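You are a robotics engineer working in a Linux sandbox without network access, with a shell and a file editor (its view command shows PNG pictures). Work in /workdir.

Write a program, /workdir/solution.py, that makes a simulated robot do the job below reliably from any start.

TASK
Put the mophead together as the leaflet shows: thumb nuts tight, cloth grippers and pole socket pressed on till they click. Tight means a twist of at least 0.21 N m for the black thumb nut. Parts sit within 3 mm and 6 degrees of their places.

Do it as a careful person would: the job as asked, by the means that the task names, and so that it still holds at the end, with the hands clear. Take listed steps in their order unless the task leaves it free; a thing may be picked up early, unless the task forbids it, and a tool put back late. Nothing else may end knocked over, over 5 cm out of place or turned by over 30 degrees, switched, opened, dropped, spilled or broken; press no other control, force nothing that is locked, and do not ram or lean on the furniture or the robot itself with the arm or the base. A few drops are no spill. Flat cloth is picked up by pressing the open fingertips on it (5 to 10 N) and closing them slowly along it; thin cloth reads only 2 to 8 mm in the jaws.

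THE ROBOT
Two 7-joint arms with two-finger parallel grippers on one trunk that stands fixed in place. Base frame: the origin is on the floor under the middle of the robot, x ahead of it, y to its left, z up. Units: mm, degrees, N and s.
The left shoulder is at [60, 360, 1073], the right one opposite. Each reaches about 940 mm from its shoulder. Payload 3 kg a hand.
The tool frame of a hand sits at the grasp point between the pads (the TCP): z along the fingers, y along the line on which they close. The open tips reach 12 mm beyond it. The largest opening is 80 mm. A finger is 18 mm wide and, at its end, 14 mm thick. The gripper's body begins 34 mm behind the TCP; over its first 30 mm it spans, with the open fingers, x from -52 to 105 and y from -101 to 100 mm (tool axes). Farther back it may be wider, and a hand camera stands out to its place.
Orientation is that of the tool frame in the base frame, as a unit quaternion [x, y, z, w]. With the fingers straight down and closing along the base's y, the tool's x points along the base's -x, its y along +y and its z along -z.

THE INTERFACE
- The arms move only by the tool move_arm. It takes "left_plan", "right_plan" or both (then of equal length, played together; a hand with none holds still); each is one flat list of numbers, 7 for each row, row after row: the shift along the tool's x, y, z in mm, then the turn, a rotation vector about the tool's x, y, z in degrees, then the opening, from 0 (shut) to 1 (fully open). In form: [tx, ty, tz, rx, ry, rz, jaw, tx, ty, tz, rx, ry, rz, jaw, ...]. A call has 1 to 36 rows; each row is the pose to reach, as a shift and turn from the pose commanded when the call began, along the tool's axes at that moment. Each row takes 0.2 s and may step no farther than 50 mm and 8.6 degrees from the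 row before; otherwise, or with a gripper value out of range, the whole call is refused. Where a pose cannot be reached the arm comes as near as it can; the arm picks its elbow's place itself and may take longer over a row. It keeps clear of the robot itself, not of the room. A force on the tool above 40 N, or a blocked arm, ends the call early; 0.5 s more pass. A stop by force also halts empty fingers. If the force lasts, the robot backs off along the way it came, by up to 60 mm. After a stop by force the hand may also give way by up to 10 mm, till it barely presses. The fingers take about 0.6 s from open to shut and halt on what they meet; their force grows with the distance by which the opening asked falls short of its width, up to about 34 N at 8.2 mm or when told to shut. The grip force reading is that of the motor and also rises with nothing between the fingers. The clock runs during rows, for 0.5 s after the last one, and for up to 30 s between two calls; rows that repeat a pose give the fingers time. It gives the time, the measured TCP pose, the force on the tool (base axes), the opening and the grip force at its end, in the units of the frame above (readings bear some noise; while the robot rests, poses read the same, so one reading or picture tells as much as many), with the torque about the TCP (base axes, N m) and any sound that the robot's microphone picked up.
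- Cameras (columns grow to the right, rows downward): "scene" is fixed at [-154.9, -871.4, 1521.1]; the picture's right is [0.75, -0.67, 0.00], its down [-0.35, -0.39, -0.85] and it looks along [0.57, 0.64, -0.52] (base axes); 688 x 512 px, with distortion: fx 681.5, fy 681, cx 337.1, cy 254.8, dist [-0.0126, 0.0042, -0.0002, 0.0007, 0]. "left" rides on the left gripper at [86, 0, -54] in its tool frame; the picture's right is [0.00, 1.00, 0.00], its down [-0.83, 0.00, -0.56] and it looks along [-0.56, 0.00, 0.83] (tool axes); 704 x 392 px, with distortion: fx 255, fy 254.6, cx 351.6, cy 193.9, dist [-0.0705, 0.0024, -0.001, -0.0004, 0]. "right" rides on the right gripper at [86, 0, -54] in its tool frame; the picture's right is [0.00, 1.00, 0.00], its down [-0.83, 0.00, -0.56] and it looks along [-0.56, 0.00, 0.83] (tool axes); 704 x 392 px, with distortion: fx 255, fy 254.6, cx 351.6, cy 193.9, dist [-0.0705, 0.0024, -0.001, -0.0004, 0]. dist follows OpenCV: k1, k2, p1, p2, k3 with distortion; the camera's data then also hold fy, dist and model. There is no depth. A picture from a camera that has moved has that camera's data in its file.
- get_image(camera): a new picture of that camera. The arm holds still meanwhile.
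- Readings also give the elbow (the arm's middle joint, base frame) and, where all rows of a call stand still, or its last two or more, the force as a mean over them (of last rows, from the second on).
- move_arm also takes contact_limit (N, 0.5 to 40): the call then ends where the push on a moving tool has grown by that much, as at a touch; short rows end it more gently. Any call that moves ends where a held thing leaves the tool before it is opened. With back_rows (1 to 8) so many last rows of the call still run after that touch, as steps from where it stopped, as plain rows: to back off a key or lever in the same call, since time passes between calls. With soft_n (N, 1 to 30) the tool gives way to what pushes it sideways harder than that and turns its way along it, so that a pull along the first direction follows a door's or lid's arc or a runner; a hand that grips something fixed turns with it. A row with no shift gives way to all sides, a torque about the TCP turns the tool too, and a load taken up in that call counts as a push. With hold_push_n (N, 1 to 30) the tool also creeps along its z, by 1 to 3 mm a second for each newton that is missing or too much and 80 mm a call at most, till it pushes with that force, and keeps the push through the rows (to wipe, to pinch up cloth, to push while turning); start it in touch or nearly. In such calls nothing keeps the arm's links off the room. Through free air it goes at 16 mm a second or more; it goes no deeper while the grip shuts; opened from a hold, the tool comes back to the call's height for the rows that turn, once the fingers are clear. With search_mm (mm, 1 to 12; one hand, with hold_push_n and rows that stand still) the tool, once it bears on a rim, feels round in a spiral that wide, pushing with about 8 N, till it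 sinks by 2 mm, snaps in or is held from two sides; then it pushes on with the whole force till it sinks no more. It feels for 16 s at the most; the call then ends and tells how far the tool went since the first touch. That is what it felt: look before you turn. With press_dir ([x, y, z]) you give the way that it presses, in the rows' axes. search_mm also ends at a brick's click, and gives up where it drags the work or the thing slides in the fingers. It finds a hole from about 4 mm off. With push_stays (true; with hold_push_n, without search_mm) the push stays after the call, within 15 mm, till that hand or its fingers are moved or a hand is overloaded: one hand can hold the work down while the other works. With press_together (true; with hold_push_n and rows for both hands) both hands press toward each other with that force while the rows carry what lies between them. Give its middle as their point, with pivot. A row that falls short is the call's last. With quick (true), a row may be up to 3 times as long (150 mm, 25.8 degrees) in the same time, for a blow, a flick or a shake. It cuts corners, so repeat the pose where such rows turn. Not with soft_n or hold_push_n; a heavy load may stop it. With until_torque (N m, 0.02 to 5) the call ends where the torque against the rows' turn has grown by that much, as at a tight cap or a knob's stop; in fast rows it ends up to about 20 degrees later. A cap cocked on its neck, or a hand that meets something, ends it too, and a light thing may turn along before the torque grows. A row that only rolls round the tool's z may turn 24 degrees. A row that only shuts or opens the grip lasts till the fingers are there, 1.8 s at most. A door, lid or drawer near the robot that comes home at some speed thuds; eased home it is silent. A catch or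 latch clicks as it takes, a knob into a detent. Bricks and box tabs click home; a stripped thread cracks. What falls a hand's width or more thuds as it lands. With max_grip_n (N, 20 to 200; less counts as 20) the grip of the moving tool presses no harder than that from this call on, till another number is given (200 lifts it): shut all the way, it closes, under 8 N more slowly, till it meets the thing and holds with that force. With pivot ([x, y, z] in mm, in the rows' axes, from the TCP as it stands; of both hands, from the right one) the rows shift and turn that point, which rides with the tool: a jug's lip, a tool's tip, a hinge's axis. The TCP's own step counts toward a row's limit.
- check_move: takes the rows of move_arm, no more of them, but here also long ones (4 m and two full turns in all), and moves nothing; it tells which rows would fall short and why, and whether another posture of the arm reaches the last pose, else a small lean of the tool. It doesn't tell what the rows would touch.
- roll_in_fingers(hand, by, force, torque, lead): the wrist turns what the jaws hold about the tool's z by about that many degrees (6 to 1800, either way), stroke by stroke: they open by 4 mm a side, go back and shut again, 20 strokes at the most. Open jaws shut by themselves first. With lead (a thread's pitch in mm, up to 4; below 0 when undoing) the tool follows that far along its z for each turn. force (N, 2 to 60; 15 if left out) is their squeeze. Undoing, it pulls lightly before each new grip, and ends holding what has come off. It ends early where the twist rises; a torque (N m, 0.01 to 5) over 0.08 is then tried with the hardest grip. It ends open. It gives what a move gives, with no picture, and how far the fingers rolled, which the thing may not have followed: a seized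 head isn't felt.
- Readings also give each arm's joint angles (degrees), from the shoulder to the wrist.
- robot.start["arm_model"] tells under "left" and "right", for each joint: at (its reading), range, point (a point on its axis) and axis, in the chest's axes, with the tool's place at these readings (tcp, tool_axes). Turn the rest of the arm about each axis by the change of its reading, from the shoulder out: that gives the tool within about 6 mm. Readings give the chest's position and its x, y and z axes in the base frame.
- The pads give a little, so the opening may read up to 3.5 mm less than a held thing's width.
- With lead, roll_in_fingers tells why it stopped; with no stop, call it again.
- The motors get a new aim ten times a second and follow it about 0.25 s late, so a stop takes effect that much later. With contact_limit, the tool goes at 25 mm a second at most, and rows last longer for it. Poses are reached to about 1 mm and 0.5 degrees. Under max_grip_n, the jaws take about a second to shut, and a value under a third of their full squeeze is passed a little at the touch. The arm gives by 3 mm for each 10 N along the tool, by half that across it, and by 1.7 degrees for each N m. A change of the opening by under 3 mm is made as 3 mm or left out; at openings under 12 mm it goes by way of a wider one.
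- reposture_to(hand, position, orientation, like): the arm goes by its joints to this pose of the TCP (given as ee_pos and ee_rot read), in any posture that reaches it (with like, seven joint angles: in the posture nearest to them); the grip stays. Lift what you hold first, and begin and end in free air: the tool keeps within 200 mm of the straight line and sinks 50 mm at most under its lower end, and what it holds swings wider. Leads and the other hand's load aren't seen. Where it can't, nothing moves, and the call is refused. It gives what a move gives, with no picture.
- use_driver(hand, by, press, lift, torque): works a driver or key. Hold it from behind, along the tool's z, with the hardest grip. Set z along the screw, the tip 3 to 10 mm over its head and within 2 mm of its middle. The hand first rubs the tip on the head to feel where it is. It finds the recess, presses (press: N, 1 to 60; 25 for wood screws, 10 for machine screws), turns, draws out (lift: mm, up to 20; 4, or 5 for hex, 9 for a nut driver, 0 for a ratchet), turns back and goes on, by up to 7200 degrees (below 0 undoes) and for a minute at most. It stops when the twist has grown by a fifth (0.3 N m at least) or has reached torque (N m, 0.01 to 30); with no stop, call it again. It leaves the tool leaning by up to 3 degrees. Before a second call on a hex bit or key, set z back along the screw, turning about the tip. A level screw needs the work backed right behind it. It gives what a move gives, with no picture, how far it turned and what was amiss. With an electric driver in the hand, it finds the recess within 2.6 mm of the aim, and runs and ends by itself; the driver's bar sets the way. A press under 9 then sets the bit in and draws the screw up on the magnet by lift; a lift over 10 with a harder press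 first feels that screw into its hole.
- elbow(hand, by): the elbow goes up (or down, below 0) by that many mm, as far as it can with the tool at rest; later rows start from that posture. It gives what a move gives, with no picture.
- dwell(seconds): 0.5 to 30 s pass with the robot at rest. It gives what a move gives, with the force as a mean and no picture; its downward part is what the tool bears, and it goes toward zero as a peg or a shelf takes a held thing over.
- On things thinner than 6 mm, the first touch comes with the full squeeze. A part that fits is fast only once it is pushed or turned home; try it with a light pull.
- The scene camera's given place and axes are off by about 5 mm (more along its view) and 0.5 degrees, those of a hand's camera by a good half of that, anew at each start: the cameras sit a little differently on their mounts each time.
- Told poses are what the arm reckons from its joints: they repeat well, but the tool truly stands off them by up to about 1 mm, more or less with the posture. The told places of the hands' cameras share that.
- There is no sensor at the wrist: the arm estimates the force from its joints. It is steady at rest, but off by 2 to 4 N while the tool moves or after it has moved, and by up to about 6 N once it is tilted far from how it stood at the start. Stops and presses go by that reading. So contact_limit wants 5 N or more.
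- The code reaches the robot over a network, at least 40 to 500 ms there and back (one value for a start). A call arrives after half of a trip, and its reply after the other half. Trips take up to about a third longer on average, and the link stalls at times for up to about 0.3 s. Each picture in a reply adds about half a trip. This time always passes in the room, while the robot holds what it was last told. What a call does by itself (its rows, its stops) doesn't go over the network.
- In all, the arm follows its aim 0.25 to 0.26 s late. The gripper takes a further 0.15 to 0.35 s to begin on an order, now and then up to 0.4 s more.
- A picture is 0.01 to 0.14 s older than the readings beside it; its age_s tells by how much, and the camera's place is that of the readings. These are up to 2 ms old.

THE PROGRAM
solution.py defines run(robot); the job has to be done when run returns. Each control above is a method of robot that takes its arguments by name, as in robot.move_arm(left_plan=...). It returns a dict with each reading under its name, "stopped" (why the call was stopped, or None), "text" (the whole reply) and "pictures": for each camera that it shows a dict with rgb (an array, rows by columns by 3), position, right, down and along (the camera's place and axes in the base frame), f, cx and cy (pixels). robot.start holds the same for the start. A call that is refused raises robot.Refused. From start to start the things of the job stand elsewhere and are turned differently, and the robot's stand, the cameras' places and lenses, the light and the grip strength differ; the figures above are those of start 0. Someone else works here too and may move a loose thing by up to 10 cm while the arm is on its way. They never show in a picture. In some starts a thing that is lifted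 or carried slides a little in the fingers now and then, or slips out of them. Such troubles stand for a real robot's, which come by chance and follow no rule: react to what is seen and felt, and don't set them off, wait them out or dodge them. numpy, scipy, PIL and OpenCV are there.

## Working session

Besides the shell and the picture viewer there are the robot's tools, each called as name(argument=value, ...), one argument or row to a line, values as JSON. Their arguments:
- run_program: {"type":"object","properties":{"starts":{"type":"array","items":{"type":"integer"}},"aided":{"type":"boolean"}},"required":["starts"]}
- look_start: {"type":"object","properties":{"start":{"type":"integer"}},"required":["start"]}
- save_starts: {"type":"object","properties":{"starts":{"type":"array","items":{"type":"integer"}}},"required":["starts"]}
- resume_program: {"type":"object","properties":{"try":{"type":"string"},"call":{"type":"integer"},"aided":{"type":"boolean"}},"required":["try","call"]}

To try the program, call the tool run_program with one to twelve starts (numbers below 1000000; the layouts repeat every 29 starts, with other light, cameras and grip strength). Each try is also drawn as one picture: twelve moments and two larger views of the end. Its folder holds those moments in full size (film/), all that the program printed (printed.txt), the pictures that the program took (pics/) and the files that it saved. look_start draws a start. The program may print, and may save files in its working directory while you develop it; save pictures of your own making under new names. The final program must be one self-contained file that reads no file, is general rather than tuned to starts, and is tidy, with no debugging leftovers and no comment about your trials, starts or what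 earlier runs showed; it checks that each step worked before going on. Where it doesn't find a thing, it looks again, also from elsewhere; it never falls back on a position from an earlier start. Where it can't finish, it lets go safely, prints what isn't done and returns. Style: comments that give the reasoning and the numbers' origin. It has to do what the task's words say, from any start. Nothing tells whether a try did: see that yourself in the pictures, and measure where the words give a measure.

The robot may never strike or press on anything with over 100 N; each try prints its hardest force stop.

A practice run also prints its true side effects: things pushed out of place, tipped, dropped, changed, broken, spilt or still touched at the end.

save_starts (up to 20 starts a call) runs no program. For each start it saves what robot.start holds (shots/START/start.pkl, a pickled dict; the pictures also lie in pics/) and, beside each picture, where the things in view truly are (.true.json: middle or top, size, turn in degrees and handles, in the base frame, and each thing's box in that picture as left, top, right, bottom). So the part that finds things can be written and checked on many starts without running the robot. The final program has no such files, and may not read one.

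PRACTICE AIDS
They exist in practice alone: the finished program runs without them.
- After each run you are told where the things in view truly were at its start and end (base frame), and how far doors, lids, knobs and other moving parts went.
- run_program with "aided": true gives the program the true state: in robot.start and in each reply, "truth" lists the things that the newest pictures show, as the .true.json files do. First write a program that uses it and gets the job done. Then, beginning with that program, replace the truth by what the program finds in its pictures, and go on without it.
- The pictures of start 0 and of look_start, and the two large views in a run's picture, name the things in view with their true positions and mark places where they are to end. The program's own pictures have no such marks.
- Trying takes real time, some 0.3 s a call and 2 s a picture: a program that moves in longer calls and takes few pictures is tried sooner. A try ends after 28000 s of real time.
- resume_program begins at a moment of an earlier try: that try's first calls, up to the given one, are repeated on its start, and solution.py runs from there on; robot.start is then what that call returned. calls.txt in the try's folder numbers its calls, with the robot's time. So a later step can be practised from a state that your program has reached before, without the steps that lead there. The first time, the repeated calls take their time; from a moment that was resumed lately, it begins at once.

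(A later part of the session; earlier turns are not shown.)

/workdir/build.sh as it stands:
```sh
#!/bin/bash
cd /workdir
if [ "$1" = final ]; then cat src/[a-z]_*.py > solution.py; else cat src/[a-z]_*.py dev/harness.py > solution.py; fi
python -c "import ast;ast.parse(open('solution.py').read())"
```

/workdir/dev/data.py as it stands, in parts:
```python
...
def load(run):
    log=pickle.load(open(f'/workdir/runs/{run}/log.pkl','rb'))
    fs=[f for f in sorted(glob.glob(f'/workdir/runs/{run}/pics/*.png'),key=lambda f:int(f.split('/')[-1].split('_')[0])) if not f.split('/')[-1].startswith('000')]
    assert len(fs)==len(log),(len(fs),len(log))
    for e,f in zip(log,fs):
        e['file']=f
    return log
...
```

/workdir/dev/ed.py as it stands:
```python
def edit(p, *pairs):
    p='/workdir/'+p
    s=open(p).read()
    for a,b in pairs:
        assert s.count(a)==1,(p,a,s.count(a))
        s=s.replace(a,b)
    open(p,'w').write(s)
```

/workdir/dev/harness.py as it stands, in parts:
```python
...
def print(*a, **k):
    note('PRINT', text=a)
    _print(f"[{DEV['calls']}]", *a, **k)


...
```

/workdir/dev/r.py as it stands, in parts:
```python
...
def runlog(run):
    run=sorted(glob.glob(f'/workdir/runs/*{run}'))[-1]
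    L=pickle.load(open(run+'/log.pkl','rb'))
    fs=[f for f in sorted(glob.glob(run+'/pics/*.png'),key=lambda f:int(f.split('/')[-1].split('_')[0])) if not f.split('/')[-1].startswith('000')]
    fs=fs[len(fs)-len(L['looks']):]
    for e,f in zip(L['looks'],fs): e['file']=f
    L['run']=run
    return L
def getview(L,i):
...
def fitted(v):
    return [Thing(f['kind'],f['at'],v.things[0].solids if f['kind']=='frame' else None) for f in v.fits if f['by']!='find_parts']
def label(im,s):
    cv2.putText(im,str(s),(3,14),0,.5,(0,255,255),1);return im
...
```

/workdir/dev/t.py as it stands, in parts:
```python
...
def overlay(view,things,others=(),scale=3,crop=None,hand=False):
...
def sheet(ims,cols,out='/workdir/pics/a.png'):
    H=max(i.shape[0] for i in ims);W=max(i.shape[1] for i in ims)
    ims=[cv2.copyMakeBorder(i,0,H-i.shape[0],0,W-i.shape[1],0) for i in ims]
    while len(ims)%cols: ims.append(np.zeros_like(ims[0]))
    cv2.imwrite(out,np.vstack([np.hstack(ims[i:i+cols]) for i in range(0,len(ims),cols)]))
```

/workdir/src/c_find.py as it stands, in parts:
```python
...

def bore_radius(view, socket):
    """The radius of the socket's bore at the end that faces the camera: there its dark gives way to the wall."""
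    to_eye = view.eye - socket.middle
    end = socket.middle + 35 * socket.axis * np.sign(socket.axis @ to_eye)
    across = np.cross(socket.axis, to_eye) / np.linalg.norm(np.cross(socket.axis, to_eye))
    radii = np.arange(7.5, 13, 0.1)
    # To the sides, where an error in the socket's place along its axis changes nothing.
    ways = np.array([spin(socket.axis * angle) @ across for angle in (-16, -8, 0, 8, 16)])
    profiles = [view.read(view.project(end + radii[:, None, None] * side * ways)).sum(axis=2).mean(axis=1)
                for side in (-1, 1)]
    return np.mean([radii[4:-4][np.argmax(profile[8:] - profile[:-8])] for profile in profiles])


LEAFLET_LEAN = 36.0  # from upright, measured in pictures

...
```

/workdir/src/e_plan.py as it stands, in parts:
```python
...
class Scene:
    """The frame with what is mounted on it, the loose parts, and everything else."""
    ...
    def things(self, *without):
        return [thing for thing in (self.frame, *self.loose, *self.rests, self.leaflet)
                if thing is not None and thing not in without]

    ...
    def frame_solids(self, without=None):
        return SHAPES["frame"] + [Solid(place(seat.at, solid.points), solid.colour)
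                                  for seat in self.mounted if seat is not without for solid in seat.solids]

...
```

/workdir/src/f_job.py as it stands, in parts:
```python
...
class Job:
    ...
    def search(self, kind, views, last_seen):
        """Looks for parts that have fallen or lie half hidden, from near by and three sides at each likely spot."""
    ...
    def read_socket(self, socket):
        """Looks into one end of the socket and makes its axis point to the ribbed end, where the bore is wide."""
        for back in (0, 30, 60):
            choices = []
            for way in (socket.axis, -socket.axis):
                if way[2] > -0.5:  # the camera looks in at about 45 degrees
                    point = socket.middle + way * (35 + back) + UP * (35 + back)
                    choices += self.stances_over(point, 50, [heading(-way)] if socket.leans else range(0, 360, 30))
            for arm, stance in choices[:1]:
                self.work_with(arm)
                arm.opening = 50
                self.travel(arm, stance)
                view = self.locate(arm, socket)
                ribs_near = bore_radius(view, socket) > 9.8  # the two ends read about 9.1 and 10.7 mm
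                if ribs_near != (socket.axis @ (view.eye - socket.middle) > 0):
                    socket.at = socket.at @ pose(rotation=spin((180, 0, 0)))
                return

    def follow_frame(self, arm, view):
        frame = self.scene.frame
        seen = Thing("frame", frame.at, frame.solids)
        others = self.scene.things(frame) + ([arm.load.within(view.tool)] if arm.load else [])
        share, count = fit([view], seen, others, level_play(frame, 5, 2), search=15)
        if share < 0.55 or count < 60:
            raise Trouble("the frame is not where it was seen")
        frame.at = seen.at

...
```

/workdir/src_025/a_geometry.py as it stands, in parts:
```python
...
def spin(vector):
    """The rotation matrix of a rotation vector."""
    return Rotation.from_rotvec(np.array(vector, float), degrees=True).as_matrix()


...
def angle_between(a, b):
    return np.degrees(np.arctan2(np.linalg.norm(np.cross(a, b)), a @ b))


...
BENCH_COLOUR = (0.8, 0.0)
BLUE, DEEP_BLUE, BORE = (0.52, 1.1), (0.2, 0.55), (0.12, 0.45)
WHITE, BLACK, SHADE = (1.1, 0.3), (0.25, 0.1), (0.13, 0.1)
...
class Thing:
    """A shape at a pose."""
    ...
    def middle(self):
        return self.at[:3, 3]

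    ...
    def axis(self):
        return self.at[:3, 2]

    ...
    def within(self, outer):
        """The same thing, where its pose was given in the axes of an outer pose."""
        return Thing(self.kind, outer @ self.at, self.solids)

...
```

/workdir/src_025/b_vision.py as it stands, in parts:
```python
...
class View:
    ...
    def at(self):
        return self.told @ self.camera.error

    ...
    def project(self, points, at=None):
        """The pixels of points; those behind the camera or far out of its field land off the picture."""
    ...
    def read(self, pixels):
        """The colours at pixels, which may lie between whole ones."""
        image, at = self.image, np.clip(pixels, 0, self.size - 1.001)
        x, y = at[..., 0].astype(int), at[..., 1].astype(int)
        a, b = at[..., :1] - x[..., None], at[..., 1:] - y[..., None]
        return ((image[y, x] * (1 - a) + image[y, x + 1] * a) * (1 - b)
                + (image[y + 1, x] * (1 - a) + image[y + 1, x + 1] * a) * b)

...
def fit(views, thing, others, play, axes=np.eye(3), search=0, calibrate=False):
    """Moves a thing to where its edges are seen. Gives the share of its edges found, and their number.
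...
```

```bash
cd /workdir && grep " torque " runs/026_*/notes.txt | grep -A3 -B2 "swept=1[0-9][0-9]\|swept=2[0-9]\." | cut -c1-120; grep -B1 " bore r=\(9\.[3-9]\|10\.[0-3]\|11\.[2-9]\)" runs/026_*/notes.txt | cut -c1-200; grep -h "inspect" runs/026_*/notes.txt | grep "share=0.[56]" | cut -c1-150;  grep "follow_frame" runs/026_*/notes.txt | grep "share=0.\(5\|6[0-5]\)" | cut -c1-170
```

```text
runs/026_start10/notes.txt:[368 t=622] torque swept=5.52 of=120.00 nut=137.00
runs/026_start10/notes.txt:[373 t=627] torque swept=5.67 of=120.00 nut=137.00
runs/026_start10/notes.txt:[525 t=924] torque swept=27.34 of=120.00 nut=88.00
runs/026_start10/notes.txt:[531 t=940] torque swept=120.00 of=120.00 nut=87.00
runs/026_start10/notes.txt:[538 t=950] torque swept=0.17 of=120.00 nut=87.00
runs/026_start10/notes.txt:[544 t=965] torque swept=120.00 of=120.00 nut=86.00
runs/026_start10/notes.txt:[549 t=972] torque swept=-0.17 of=120.00 nut=86.00
runs/026_start10/notes.txt:[554 t=977] torque swept=-0.06 of=120.00 nut=86.00
runs/026_start12/notes.txt:[361 t=585] torque swept=2.73 of=120.00 nut=-178.00
--
runs/026_start16/notes.txt:[377 t=628] torque swept=2.18 of=120.00 nut=21.00
runs/026_start16/notes.txt:[383 t=633] torque swept=1.02 of=120.00 nut=21.00
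runs/026_start16/notes.txt:[534 t=915] torque swept=21.08 of=120.00 nut=-119.00
runs/026_start16/notes.txt:[541 t=922] torque swept=4.31 of=120.00 nut=-119.00
runs/026_start17/notes.txt:[513 t=1044] torque swept=0.41 of=120.00 nut=40.00
runs/026_start17/notes.txt:[519 t=1051] torque swept=-0.23 of=120.00 nut=40.00
--
runs/026_start21/notes.txt:[347 t=638] torque swept=0.69 of=120.00 nut=152.00
runs/026_start21/notes.txt:[352 t=643] torque swept=0.66 of=120.00 nut=153.00
runs/026_start21/notes.txt:[496 t=957] torque swept=120.00 of=120.00 nut=-57.00
runs/026_start21/notes.txt:[502 t=966] torque swept=0.77 of=120.00 nut=-57.00
runs/026_start21/notes.txt:[507 t=972] torque swept=1.26 of=120.00 nut=-57.00
runs/026_start22/notes.txt:[461 t=866] torque swept=2.90 of=120.00 nut=-59.00
--
runs/026_start8/notes.txt:[524 t=893] torque swept=2.22 of=120.00 nut=121.00
runs/026_start8/notes.txt:[529 t=897] torque swept=1.58 of=120.00 nut=121.00
runs/026_start9/notes.txt:[352 t=579] torque swept=23.87 of=120.00 nut=173.00
runs/026_start9/notes.txt:[357 t=584] torque swept=0.60 of=120.00 nut=173.00
runs/026_start9/notes.txt:[508 t=866] torque swept=2.47 of=120.00 nut=99.00
runs/026_start9/notes.txt:[513 t=871] torque swept=2.74 of=120.00 nut=99.00
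runs/026_start1/notes.txt-[533 t=916] locate kind=socket look=71 share=0.88 n=220 at=[589.   55.8 754. ] moved=[0.2 1.5 0. ] err=[-0.   1.8  0. ]
runs/026_start1/notes.txt:[533 t=916] bore r=9.80
--
runs/026_start1/notes.txt-[553 t=950] locate kind=socket look=73 share=0.87 n=217 at=[365.1   1.3 753.9] moved=[-1.1 -0.8  0. ] err=[ 0.1  0.3 -0.1]
runs/026_start1/notes.txt:[553 t=950] bore r=11.35
--
runs/026_start16/notes.txt-[571 t=964] locate kind=socket look=82 share=0.77 n=211 at=[600.8 -54.5 754. ] moved=[-0.6 -0.5  0. ] err=[ 0.8 -0.5  0. ]
runs/026_start16/notes.txt:[571 t=964] bore r=10.35
--
runs/026_start17/notes.txt-[706 t=1458] locate kind=socket look=116 share=0.92 n=213 at=[ 513.8 -160.1  754. ] moved=[-0.   0.4  0. ] err=[-0.2  0.9  0. ]
runs/026_start17/notes.txt:[706 t=1458] bore r=9.85
--
runs/026_start19/notes.txt-[538 t=887] locate kind=socket look=72 share=0.88 n=223 at=[ 376.7 -177.1  754. ] moved=[ 0.2 -0.6  0. ] err=[ 0.7 -0.1  0. ]
runs/026_start19/notes.txt:[538 t=887] bore r=11.30
--
runs/026_start21/notes.txt-[539 t=1031] locate kind=socket look=73 share=0.88 n=220 at=[ 406.8 -181.   754. ] moved=[0.7 0.4 0. ] err=[ 0.8 -0.   0. ]
runs/026_start21/notes.txt:[539 t=1031] bore r=9.75
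--
runs/026_start22/notes.txt-[682 t=1291] locate kind=socket look=110 share=0.90 n=220 at=[ 330.  -148.4  754. ] moved=[-0.1  0.3  0. ] err=[-0.  -0.4  0. ]
runs/026_start22/notes.txt:[682 t=1291] bore r=9.35
[173 t=253] inspect kind=post look=43 share=0.58 n=89 at=[603.5 -49.7 783.3] moved=[0.  0.1 0.3] err=[0.5 1.3 0.3]
[197 t=309] inspect kind=post look=51 share=0.59 n=86 at=[521.4 -60.7 783.1] moved=[-0.2 -0.1  0.1] err=[0.4 0.3 0.1]
[196 t=296] inspect kind=post look=51 share=0.51 n=91 at=[624.4  61.2 783. ] moved=[ 0.  0. -0.] err=[-0.6  0.2 -0. ]
[198 t=298] inspect kind=post look=52 share=0.64 n=91 at=[623.9  61.  783.1] moved=[0.  0.1 0.1] err=[-1.1 -0.   0.1]
[206 t=326] inspect kind=post look=52 share=0.58 n=85 at=[479.8  60.9 783. ] moved=[ 0.1 -0.   0. ] err=[ 0.8 -0.1  0. ]
[194 t=309] inspect kind=post look=51 share=0.57 n=85 at=[663.7  34.2 782.7] moved=[-0.  -0.  -0.3] err=[ 0.7 -0.8 -0.3]
[308 t=561] inspect kind=post look=74 share=0.60 n=82 at=[465.1 -41.1 783.3] moved=[-0.   0.   0.3] err=[0.1 0.9 0.3]
[203 t=306] inspect kind=post look=54 share=0.61 n=84 at=[573.8 -52.  782.7] moved=[-0.   0.  -0.3] err=[-0.2 -1.  -0.3]
[180 t=251] inspect kind=post look=44 share=0.58 n=86 at=[457.6 -21.1 782.9] moved=[ 0.1  0.  -0.1] err=[-0.4 -0.1 -0.1]
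runs/026_start17/notes.txt:[49 t=103] follow_frame kind=frame look=16 share=0.58 n=471 at=[625.7  47.9 740. ] moved=[0.4 0.1 0. ] err=[ 0.7 -0.1  0. ]
runs/026_start20/notes.txt:[235 t=362] follow_frame kind=frame look=59 share=0.59 n=959 at=[664.   34.1 740. ] moved=[ 0.  -0.1  0. ] err=[ 0.  -0.9  0. ]
runs/026_start20/notes.txt:[241 t=370] follow_frame kind=frame look=60 share=0.65 n=1090 at=[663.9  33.4 740. ] moved=[-0.1 -0.7  0. ] err=[-0.1 -0.6  0. ]
runs/026_start21/notes.txt:[220 t=346] follow_frame kind=frame look=52 share=0.57 n=984 at=[581.5  20.3 740. ] moved=[ 0.3 -0.3  0. ] err=[1.5 0.3 0. ]
runs/026_start9/notes.txt:[140 t=202] follow_frame kind=frame look=36 share=0.63 n=653 at=[455.8 -21.8 740. ] moved=[-0.3 -0.4  0. ] err=[-1.2  0.2  0. ]
runs/026_start9/notes.txt:[142 t=203] follow_frame kind=frame look=37 share=0.63 n=662 at=[455.9 -21.7 740. ] moved=[0.  0.1 0. ] err=[-1.1  0.3  0. ]
```

```bash
cd /workdir && cat > dev/v9.py <<'EOF'
exec(open('/workdir/dev/r.py').read())
ims=[]
for a in sys.argv[1:]:
    run,i=a.split(':');L=runlog(run);v=getview(L,int(i));T=fitted(v)
    s=[t for t in T if t.kind=='socket'][0]
    to_eye=v.eye-s.middle;end=s.middle+35*s.axis*np.sign(s.axis@to_eye)
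    c=v.project(end).astype(int);h=32
    im=cv2.imread(v.e['file'])[max(c[1]-h,0):c[1]+h,max(c[0]-h,0):c[0]+h][::-1,::-1]
    im=np.clip(im*(170/np.percentile(im,70)),0,255).astype(np.uint8)
    ims.append(label(cv2.resize(im,None,fx=4,fy=4,interpolation=cv2.INTER_CUBIC),f"{run[4:]}:{i} {bore_radius(v,s):.2f} a{angle_between(to_eye,s.axis*np.sign(s.axis@to_eye)):.0f} d{np.linalg.norm(v.eye-end):.0f}"))
sheet(ims,6)
EOF
python dev/v9.py $(grep -B1 " bore r=" runs/026_*/notes.txt | grep locate | sed 's/runs.\([^/]*\).*look=\([0-9]*\).*/\1:\2/')
```

```text
(no output)
```

View /workdir/pics/a.png

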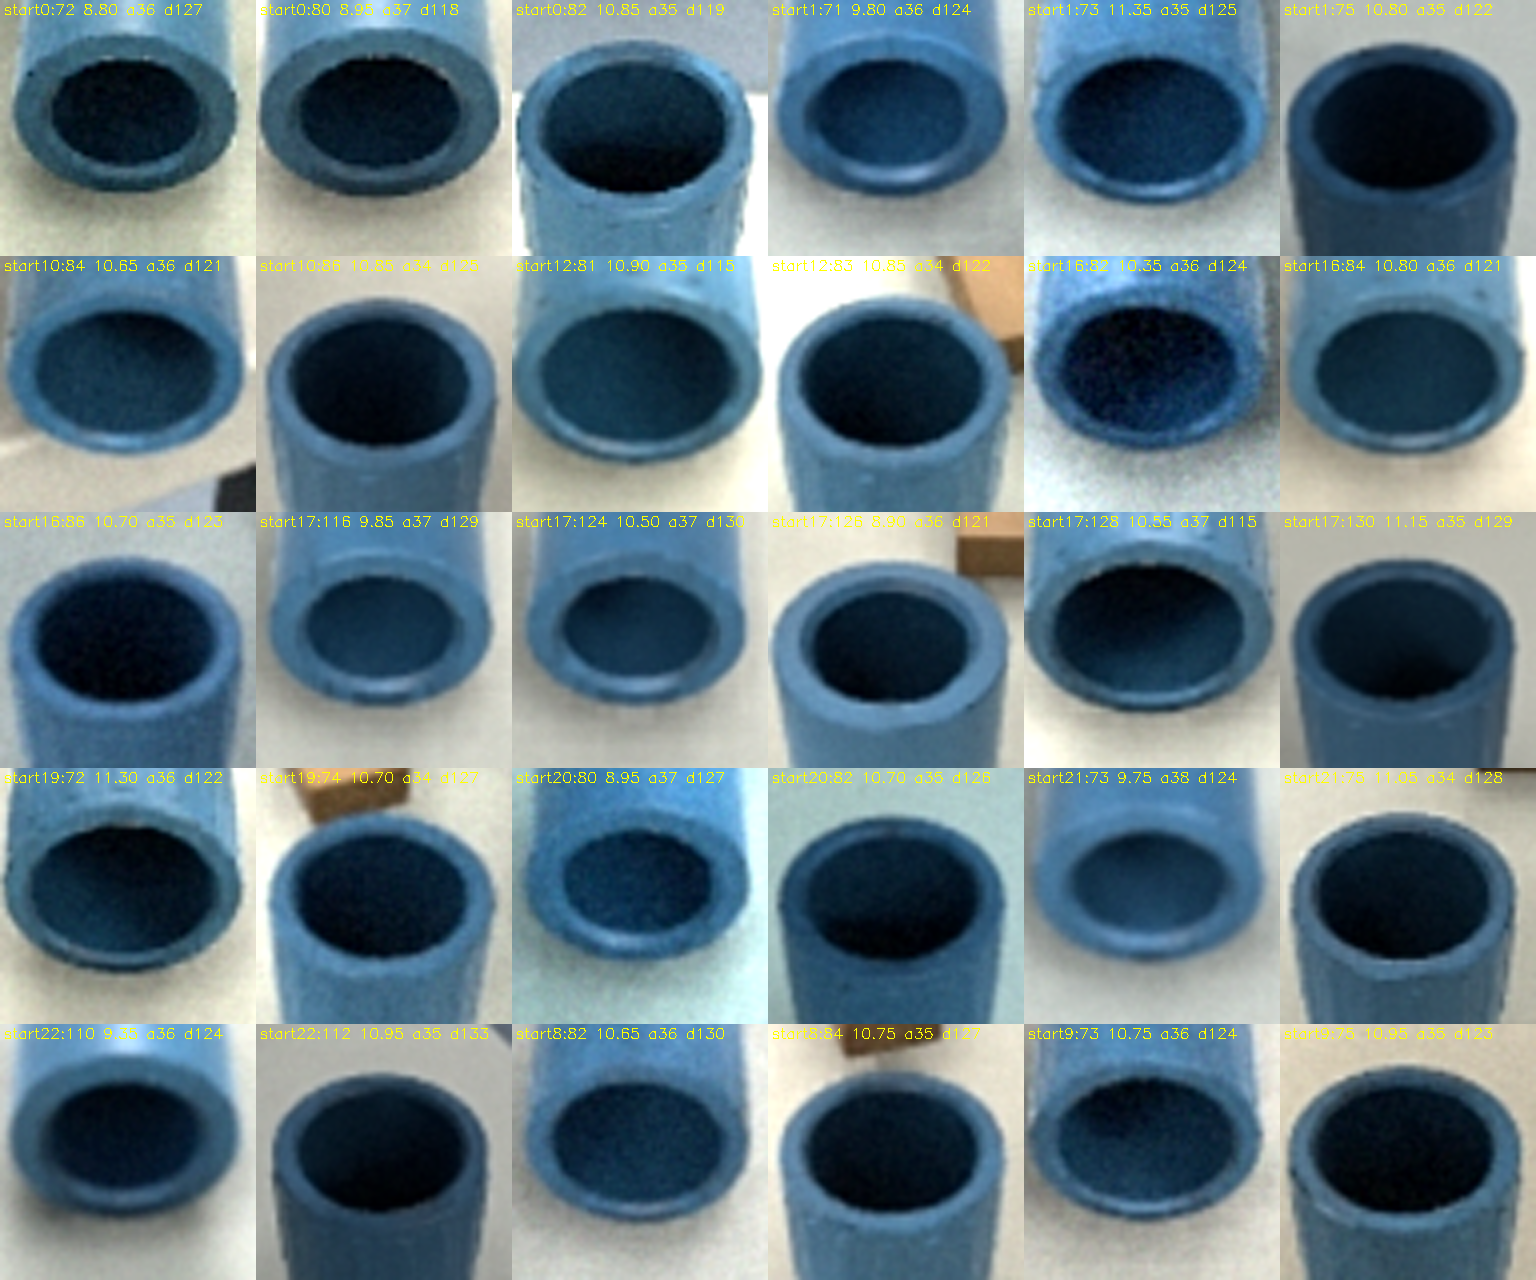

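```bash
cd /workdir && cat > dev/v10.py <<'EOF'
exec(open('/workdir/dev/r.py').read())
import re
def new(view,socket,mode):
    to_eye=view.eye-socket.middle
    end=socket.middle+35*socket.axis*np.sign(socket.axis@to_eye)
    ways=np.array([spin(socket.axis*a)@socket.at[:3,0] for a in range(0,360,10)])
    radii=np.arange(7.5,12.6,0.1)
    best=None
    pix=view.project(end+radii[:,None,None]*ways)
    shifts=np.mgrid[-4:4.1:.5,-4:4.1:.5].reshape(2,-1).T
    I=view.read(pix+shifts[:,None,None])
    I=I[...,0] if mode in(0,2) else I.sum(-1)
    P=(np.log(np.maximum(I,.02)) if mode<2 else I).mean(axis=2)
    S=(P[:,8:]-P[:,:-8]).max(axis=0)
    return radii[4:-4][S.argmax()]
rows=[]
for d in sorted(glob.glob('/workdir/runs/02[0-9]_*')):
    try: N=open(d+'/notes.txt').read().split('\n')
    except: continue
    L=None
    for a,b in zip(N,N[1:]):
        if ' bore r=' in b and 'locate' in a:
            i=int(re.search(r'look=(\d+)',a)[1]);L=L or runlog(d.split('/')[-1])
            try: v=getview(L,i)
            except Exception as e: print('skip',d,e);continue
            s=[t for t in fitted(v) if t.kind=='socket'][0]
            rows.append((d.split('/')[-1]+f':{i}',round(s.tilt),bore_radius(v,s),*[new(v,s,m) for m in range(4)]))
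for r in sorted(rows,key=lambda r:r[3]): print(r[0],r[1],*[f'{x:.1f}' for x in r[2:]],end=' | ')
EOF
python dev/v10.py
```

```text
020_start2:90 90 9.6 8.7 8.7 9.0 9.1 | 020_start6:94 90 9.3 8.7 9.1 9.1 9.4 | 026_start22:110 90 9.3 8.7 8.7 9.3 9.2 | 026_start17:126 0 8.9 8.8 8.8 9.3 9.2 | 022_start4:85 90 9.1 8.9 9.0 11.4 9.2 | 026_start0:72 90 8.8 8.9 8.9 9.2 9.1 | 026_start0:80 90 8.9 8.9 9.0 9.2 9.2 | 026_start20:80 90 8.9 8.9 9.0 9.3 9.2 | 026_start21:73 90 9.7 8.9 9.1 9.2 9.3 | 023_start3:72 90 8.9 9.0 9.1 9.3 9.3 | 025_start1:152 90 8.7 9.0 9.0 9.3 9.3 | 025_start2:78 90 9.1 9.0 9.1 9.3 9.2 | 026_start1:71 90 9.8 9.0 9.1 9.2 9.3 | 026_start17:116 90 9.8 9.0 9.2 9.3 9.4 | 026_start17:124 90 10.5 9.0 9.2 9.3 9.3 | 026_start1:75 0 10.8 9.9 10.0 12.1 10.5 | 020_start2:92 90 10.5 10.0 10.0 12.0 10.3 | 020_start5:94 90 10.3 10.0 10.1 10.4 10.3 | 020_start6:96 90 10.6 10.1 9.5 12.1 10.5 | 022_start4:87 0 10.5 10.1 10.1 10.6 10.6 | 023_start11:87 90 10.4 10.1 10.2 10.5 10.5 | 025_start14:75 0 10.8 10.1 10.3 12.1 10.7 | 026_start0:82 0 10.8 10.1 10.2 10.6 10.7 | 026_start16:86 0 10.7 10.1 10.1 10.8 10.6 | 026_start8:84 0 10.7 10.1 10.1 10.7 10.7 | 025_start13:113 90 10.7 10.2 10.3 10.6 10.6 | 025_start13:115 0 10.9 10.2 10.2 10.8 10.7 | 025_start14:73 90 10.5 10.2 10.2 10.6 10.5 | 025_start15:84 0 10.8 10.2 10.3 10.6 10.6 | 025_start2:80 0 11.1 10.2 10.2 12.1 10.8 | 026_start12:83 0 10.8 10.2 10.3 10.8 10.7 | 026_start16:82 90 10.3 10.2 10.2 10.6 10.5 | 026_start17:128 90 10.5 10.2 10.2 10.5 10.5 | 026_start17:130 0 11.1 10.2 10.2 12.1 10.6 | 026_start19:74 0 10.7 10.2 10.2 10.6 10.5 | 026_start20:82 0 10.7 10.2 10.2 12.1 10.5 | 026_start22:112 0 10.9 10.2 10.3 12.1 10.9 | 026_start9:75 0 10.9 10.2 10.3 10.7 10.7 | 023_start11:91 0 10.7 10.3 10.4 12.1 10.7 | 023_start3:74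 90 10.9 10.3 10.3 10.7 10.6 | 023_start3:76 0 10.9 10.3 10.3 12.1 10.7 | 025_start1:154 90 10.8 10.3 10.3 10.5 10.5 | 025_start1:156 0 10.8 10.3 10.3 11.0 10.8 | 025_start13:103 90 10.9 10.3 10.3 10.7 10.7 | 025_start13:111 90 11.1 10.3 10.4 10.6 10.6 | 025_start15:82 90 10.6 10.3 10.4 10.6 10.6 | 025_start18:77 0 10.7 10.3 10.3 10.7 10.7 | 026_start10:84 90 10.6 10.3 10.3 10.6 10.7 | 026_start10:86 0 10.8 10.3 10.3 10.8 10.8 | 026_start12:81 90 10.9 10.3 10.4 10.7 10.7 | 026_start19:72 90 11.3 10.3 10.3 10.7 10.7 | 026_start21:75 0 11.0 10.3 10.4 10.8 10.8 | 026_start9:73 90 10.7 10.3 10.4 10.6 10.6 | 023_start11:89 90 11.0 10.4 10.5 10.7 10.7 | 025_start13:101 90 10.9 10.4 10.6 10.7 10.8 | 025_start18:73 90 10.7 10.4 10.5 10.6 10.6 | 026_start1:73 90 11.3 10.4 10.3 10.8 10.8 | 026_start16:84 90 10.8 10.4 10.5 10.7 10.7 | 026_start8:82 90 10.6 10.4 10.5 10.6 10.7 | 025_start18:75 90 10.9 10.5 10.6 10.7 10.7 | 020_start5:92 90 10.5 10.6 10.3 12.1 10.5 | 
```

```bash
cd /workdir && cat > dev/v11.py <<'EOF'
exec(open('/workdir/dev/r.py').read())
ims=[]
for a in sys.argv[2:]:
    run,i=a.split(':');L=runlog(run);v=getview(L,int(i));T=fitted(v)
    if sys.argv[1]=='frame':
        fr=[t for t in T if t.kind=='frame'][:1]
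        im=overlay(v,fr,v.things[1:]+([v.load.within(v.tool)] if v.load else []),scale=1)
    else:
        p=[t for t in T if t.kind==sys.argv[1]][-1:]
        sc=Scene();sc.mounted=[Thing(*m) for m in v.e['mounted'] if m[0]!=sys.argv[1]]
        im=overlay(v,p,[Thing('frame',T[0].at,sc.frame_solids())],scale=3,crop='auto')
    ims.append(label(im,a))
sheet(ims,2 if sys.argv[1]=='frame' else 4,'/workdir/pics/b.png' if sys.argv[1]=='frame' else '/workdir/pics/a.png')
EOF
python dev/v11.py post 026_start0:43 026_start10:51 026_start12:51 026_start12:52 026_start16:52 026_start20:51 026_start22:74 026_start9:44; python dev/v11.py frame 026_start17:16 026_start20:59 026_start21:52 026_start9:36
```

```text
(no output)
```

View /workdir/pics/a.png

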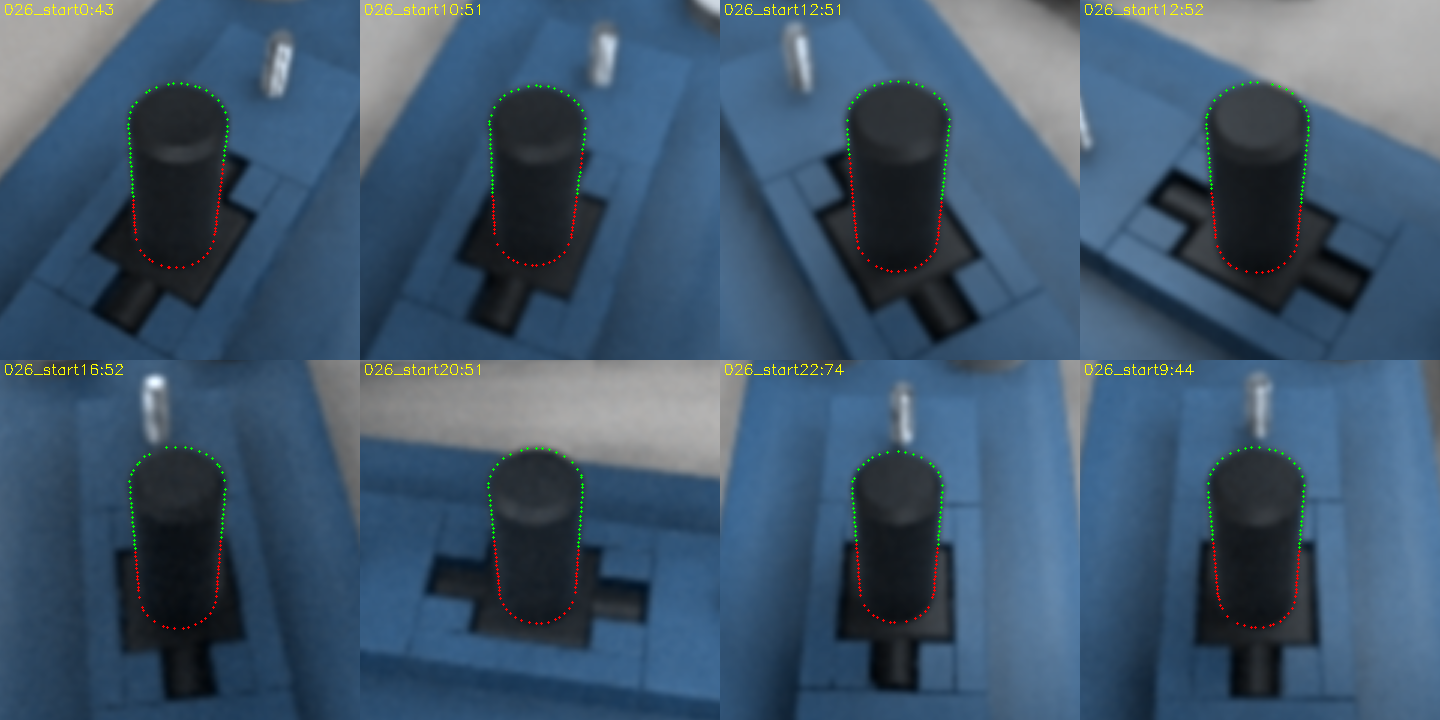

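View /workdir/pics/b.png

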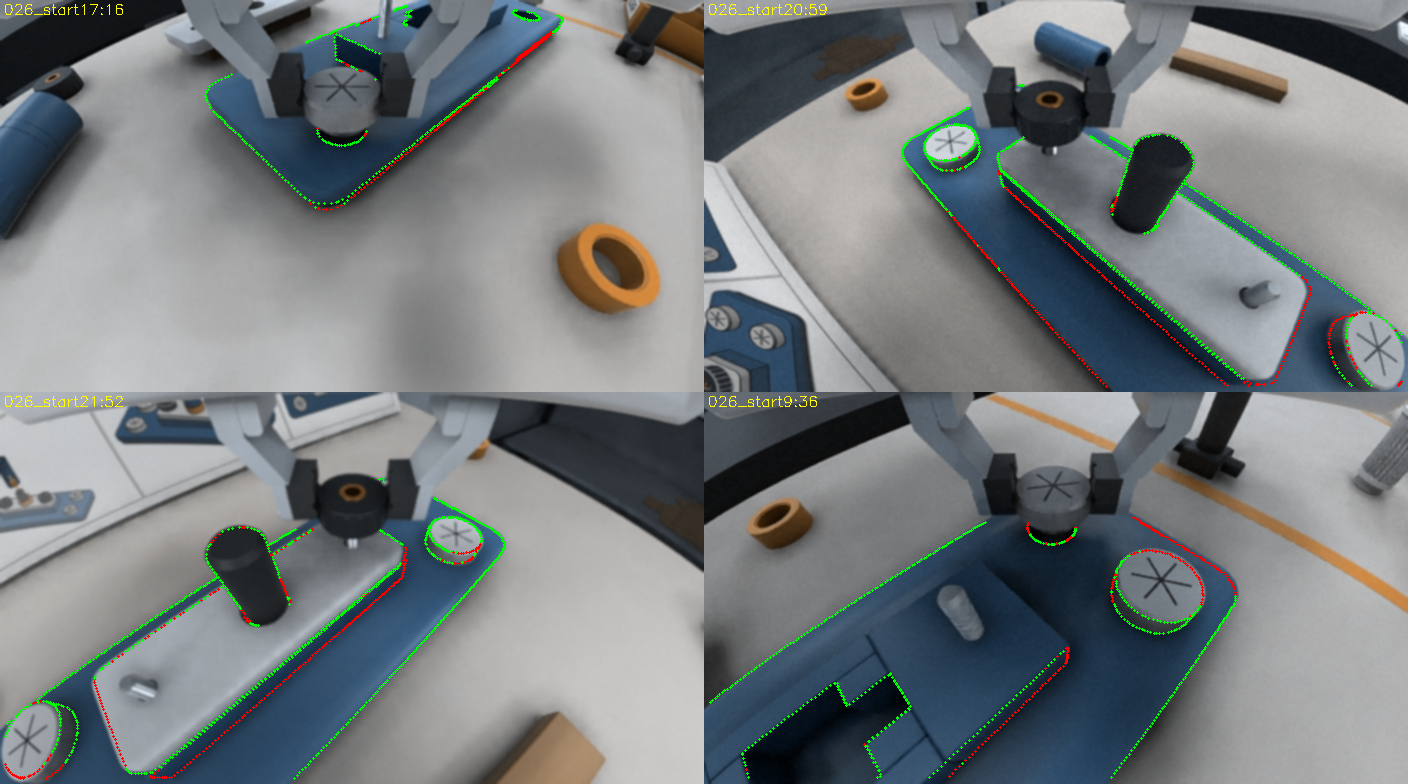

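```bash
cd /workdir && cat > /tmp/e2.py <<'EOF'
exec(open('/workdir/dev/ed.py').read())
s=open('src/c_find.py').read()
a=s.index('def bore_radius');b=s.index('LEAFLET_LEAN = ')
s=s[:a]+'''def bore_radius(view, socket):
    """The radius of the socket's bore at the end that faces the camera: there its dark gives way to the wall."""
    end = socket.middle + 35 * socket.axis * np.sign(socket.axis @ (view.eye - socket.middle))
    radii = np.arange(7.5, 12.6, 0.1)
    ways = np.array([spin(socket.axis * angle) @ socket.at[:3, 0] for angle in range(0, 360, 10)])
    circles = view.project(end + radii[:, None, None] * ways)
    shifts = np.mgrid[-4:4.1:0.5, -4:4.1:0.5].reshape(2, -1).T  # px: the socket's place is good to about 2 mm
    light = view.read(circles + shifts[:, None, None]).sum(axis=-1).mean(axis=-1)
    return radii[4:-4][np.argmax((light[:, 8:] - light[:, :-8]).max(axis=0))]


'''+s[b:]
open('src/c_find.py','w').write(s)
edit('src/f_job.py',
('> 9.8  # the two ends read about 9.1 and 10.7 mm','> 9.9  # the two ends read about 9.2 and 10.6 mm'),
('if share < 0.55 or count < 60:','if share < 0.45 or count < 60:'))
edit('src/a_geometry.py',('(0.52, 1.1), (0.2, 0.55), (0.12, 0.45)','(0.52, 1.1), (0.17, 0.28), (0.12, 0.45)'))
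EOF
python /tmp/e2.py; cat > dev/v12.py <<'EOF'
exec(open('/workdir/dev/r.py').read())
out=collections.defaultdict(list)
for d in sorted(glob.glob('/workdir/runs/02[56]_*')):
    run=d.split('/')[-1];L=runlog(run)
    for f in L['fits']:
        if f['by']=='inspect' and f['kind']=='post':
            v=getview(L,f['look']);fr=fitted(v)[0]
            sc=Scene();sc.mounted=[Thing(*m) for m in v.e['mounted'] if m[0]!='post']
            p=Thing('post',f['before'].copy())
            s,n=fit([v],p,[Thing('frame',fr.at,sc.frame_solids()),*v.things[1:]],[.3,.3,3,2,2,0],search=6)
            out['post'].append(f"{f['share']:.2f}>{s:.2f}/{n}({p.middle[2]-783:.1f})")
        if f['by']=='follow_load' and f['share']<.5 and f['truth']:
            out['load'].append(f"{run[4:]}:{f['look']} {f['kind'][:5]} {f['share']:.2f} {(f['at'][:3,3]-f['truth']['centre']).round(0)}")
for k,v in out.items(): print(k,' | '.join(v))
EOF
python dev/v12.py
```

```text
post 0.76>1.00/59(0.6) | 0.56>0.98/41(-0.0) | 0.57>1.00/40(0.1) | 0.83>0.95/61(1.0) | 0.54>0.97/40(0.1) | 0.62>1.00/46(0.2) | 0.82>0.88/66(0.7) | 0.58>1.00/41(0.3) | 0.79>0.97/60(0.7) | 0.59>0.95/44(0.1) | 0.51>0.95/40(-0.0) | 0.64>1.00/49(0.1) | 0.58>0.98/42(0.1) | 0.84>0.91/76(1.3) | 0.83>1.00/60(0.7) | 0.57>0.95/43(-0.3) | 0.92>1.00/61(1.3) | 0.60>1.00/41(0.3) | 0.61>0.98/45(-0.3) | 0.58>1.00/40(-0.1)
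load start1:149 ring 0.36 [-1.  0. -0.] | start13:33 cloth 0.45 [1. 1. 0.] | start15:37 cloth 0.42 [ 0. -0.  0.] | start18:22 cloth 0.42 [ 0.  0. -0.] | start18:23 cloth 0.49 [ 0. -0. -0.] | start18:46 plate 0.50 [ 0.  0. -0.] | start2:29 cloth 0.44 [0. 1. 0.] | start2:30 cloth 0.44 [-0.  1.  0.] | start0:22 cloth 0.47 [1. 1. 0.] | start10:24 cloth 0.49 [1. 1. 0.] | start12:23 cloth 0.48 [ 0. -0.  0.] | start12:29 cloth 0.43 [ 0. -1.  0.] | start12:77 ring 0.45 [ 0.  1. -0.] | start17:36 cloth 0.49 [0. 2. 4.] | start17:37 cloth 0.44 [1. 2. 4.] | start17:38 cloth 0.36 [1. 5. 4.] | start17:113 ring 0.41 [ 1.  0. -1.] | start21:16 cloth 0.43 [ 0.  1. -0.] | start21:17 cloth 0.39 [1. 1. 0.] | start21:24 cloth 0.42 [-0.  1.  0.] | start21:70 ring 0.48 [-1.  0.  0.] | start22:23 cloth 0.42 [ 0.  1. -0.] | start22:24 cloth 0.44 [-0.  0.  0.] | start8:33 cloth 0.44 [ 0.  0. -0.] | start8:34 cloth 0.39 [ 1.  1. -0.] | start9:23 cloth 0.47 [ 0.  3. -0.] | start9:24 cloth 0.45 [-0.  2. -1.]
```

```bash
cd /workdir && cat > /tmp/n1.py <<'EOF'
import pickle,glob,numpy as np
for d in sorted(glob.glob('/workdir/runs/02[56]_*')):
    L=pickle.load(open(d+'/log.pkl','rb'));C=L['calls']
    out=[];cur=[]
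    for i,c in enumerate(C):
        if c['name']=='move_arm' and c['by'][-1]=='stroke':
            h=c['hand'];p=C[i-1]['r'];r=c['r']
            cur.append(('*' if 'until_torque' in c['opts'] else '')+f"{r[h+'_moment'][2]-0*p[h+'_moment'][2]:.2f}"[:]+(f"({p[h+'_moment'][2]:.2f})" if 'until_torque' in c['opts'] else ''))
            g=r[h+'_grip_force']
        elif cur and 'tighten' not in c['by'] and 'stroke' not in c['by']:
            print(d.split('/')[-1][4:],h[0],f'g{g:.0f}',len([x for x in cur if x[0]!='*']),' '.join(cur[13:]).replace('0.','.'));cur=[]
EOF
python /tmp/n1.py
```

```text
start1 r g31 19 -.09 -.09 -.03 .11 .52 .01 *-.09(-.15) *-.33(-.06)
start1 l g31 19 .20 .18 .04 .17 .59 .43 *-.10(.10) *-.11(.01)
start13 r g32 19 -.02 -.08 .05 -.06 .24 .16 *-.19(.04) *-.26(-.18)
start13 l g32 19 -.03 -.08 -.08 .02 .13 .01 *-.21(.12) *-.40(-.03)
start14 r g28 19 .14 .08 .21 -.05 .18 .02 *-.33(-.01) *-.17(.07)
start14 l g28 19 -.01 -.04 -.04 .13 .06 .27 *-.41(.06) *-.09(.25)
start15 r g33 19 .22 .24 .18 .12 .49 .09 *-.23(.21) *.03(.11)
start15 l g33 19 .02 .06 .04 -.06 .24 .18 *-.20(.07) *.08(.16) *-.18(.00) *-.30(.08)
start18 r g42 19 -.06 -.08 -.15 -.06 .37 .20 *-.18(.05) *-.37(.10)
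start18 l g42 19 .07 .08 -.06 .01 .58 .62 *-.23(-.02) *-.23(-.09)
start2 r g37 19 -.02 .01 .15 -.04 .07 .38 *-.25(.13) *-.15(.05)
start2 l g36 19 .04 -.10 -.08 -.06 .20 .08 *-.27(-.08) *-.16(.02)
start0 r g34 19 .03 .06 -.03 .13 .50 .08 *-.54(-.18) *-.34(.07)
start0 l g35 19 .01 .04 -.22 -.04 .15 .18 *-.47(.15) *-.30(-.03)
start1 r g31 19 .01 .04 .06 .04 .21 -.04 *-.17(.03) *.01(.07)
start1 l g31 19 .22 .13 .07 -.01 .29 .31 *-.18(.08) *.20(.23)
start10 r g33 19 .28 .27 .15 .23 .32 .32 *.01(.03) *-.01(.08)
start10 l g33 19 -.07 .14 .07 -.14 .37 .39 *.14(-.07) *.27(.13) *.36(.27) *-.02(-.10) *.28(.01) *.33(.28) *-.02(.17) *-.01(.18)
start12 r g39 19 .02 -.14 -.02 -.04 .27 .22 *-.36(-.10) *-.22(.01)
start12 l g39 19 .06 .02 -.01 -.01 .29 .00 *-.36(-.08) *-.38(-.23)
start16 r g33 19 -.17 -.05 -.01 -.09 .42 .02 *-.11(.11) *-.29(.01)
start16 l g33 19 -.05 .04 .05 .11 .26 .27 *-.19(-.05) *-.25(-.03)
start17 r g41 19 -.03 .09 -.01 -.07 .30 .32 *-.22(-.17) *-.14(-.17)
start17 l g41 19 -.08 .02 -.01 -.06 .31 .20 *-.36(-.13) *-.32(-.20)
start19 r g42 19 .01 -.02 -.04 .07 .24 .50 *-.08(.17) *-.03(.09)
start19 l g43 19 .08 .15 .19 .23 .51 .63 *-.08(.12) *-.12(.08)
start20 r g32 19 -.14 .02 -.15 -.05 -.04 .11 *-.40(-.13) *-.29(-.22)
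start20 l g32 19 -.06 -.15 .01 .16 .19 .35 *-.41(.14) *-.22(.15)
start21 r g33 19 -.14 .14 .16 .05 .45 .39 *-.19(.09) *-.16(.17)
start21 l g33 19 -.29 -.17 -.01 -.03 .11 .29 *.14(.04) *.24(.14) *.05(-.01) *-.28(.05)
start22 r g32 19 -.01 -.10 -.05 -.10 .29 .19 *-.41(.02) *-.23(.07)
start22 l g32 19 .11 .04 -.03 .10 .24 .34 *-.30(.21) *-.29(.14)
start8 r g35 19 -.09 -.06 .06 .12 .14 .15 *-.25(.10) *-.10(.09)
start8 l g35 19 -.05 -.18 -.16 -.15 .26 .13 *-.29(-.14) *-.25(-.01)
start9 r g38 19 .10 -.09 -.07 -.12 .15 .34 *-.01(.05) *-.22(-.13)
start9 l g38 19 -.03 .01 -.01 .04 .32 -.16 *-.23(-.43) *-.39(-.13)
```

```bash
cd /workdir && cp -r src src_026 && ./build.sh final && python - <<'EOF'
import ast,re,collections
s=open('solution.py').read();t=ast.parse(s)
names=collections.Counter(re.findall(r'[A-Za-z_]\w*',re.sub(r'""".*?"""|#[^\n]*','',s,flags=re.S)))
print([n for n,c in names.items() if c==1 and (re.search(r'(def|class) '+n+r'\b',s) or re.search(r'\b'+n+r'\b[\w, .]* = ',s))])
for f in ast.walk(t):
    if isinstance(f,ast.FunctionDef):
        used={n.id for n in ast.walk(f) if isinstance(n,ast.Name) and isinstance(n.ctx,ast.Load)}
        st={n.id for n in ast.walk(f) if isinstance(n,ast.Name) and isinstance(n.ctx,ast.Store)}|{a.arg for a in f.args.args}
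        if st-used-{'_','self'}: print(f.name,st-used-{'_','self'})
for p in ['axes=','area=','\.owner','OTHER','bare=','margin','period','solids=','layer=','turn=']: print(p,len(re.findall(p,s)))
EOF
grep -n "fit(" solution.py | cut -c1-150; grep -n "find(\|inside(\|wrap(" solution.py | cut -c1-140
```

```text
['OTHER']
axes= 1
area= 1
\.owner 1
OTHER 1
bare= 3
margin 3
period 4
solids= 3
layer= 2
turn= 4
406:def fit(views, thing, others, play, axes=np.eye(3), search=0, calibrate=False):
562:            share, count = fit([view], thing, others, level_play(thing, 15, 10), search=search)
611:            fit(views, part, others, [8, 8, 8, 15, 15, 15], search=20)
612:            share, count = fit(views, part, others, [3, 3, 3, 10, 10, 10])
1174:        share, _ = fit(far_views + views, frame, [], level_play(frame, 10, 5), search=20, calibrate=True)
1195:                    if fit(views, part, others, level_play(part, 4, 4))[0] < 0.6:
1234:        share, count = fit([view], part, self.scene.things(part), level_play(part, 10, 10), search=search)
1261:        share, count = fit([view], seen, others, level_play(frame, 5, 2), search=15)
1269:        share, _ = fit([view], part, self.scene.things(), level_play(part, 2, 3), search=10)
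1285:            share, count = fit([view], part, others, [0.3, 0.3, 3 + rest, 2, 2, 0], search=6 + 1.5 * rest)
56:def wrap(angle, period=360.0):
326:    def inside(self, pixels, margin=3):
372:        keep = (solid.reshape(2, -1) == owner).any(axis=0) & (contrast > 0.25) & (view.inside(pixels, 5) | bare)
492:    return np.where(view.inside(pixels), image[y, x], outside)
527:    pixels = pixels[view.inside(pixels)]
548:def find(view, kind, others, area=WORKSPACE, solids=None):
734:    yaw = near_yaw + wrap(heading(tool[:3, 1]) - 90 - near_yaw)
782:        return np.array([*position, easy + wrap(yaw - easy), pitch])
1158:        score, frame = max((hit for view in views for hit in find(view, "frame", [], solids=solids)),
1163:        frame.at = turned(frame.at, 180 * (abs(wrap(frame.yaw - (scene.frame.yaw if scene.frame else 90))) > 90))
1192:            hits = [hit for view in views if self.missing(kind) for hit in find(view, kind, others)]
1214:                if len(close) < 3 and all(abs(wrap(stance[3] - yaw)) > 70 for yaw in yaws):<stdin>:10: SyntaxWarning: invalid escape sequence '\.'
```

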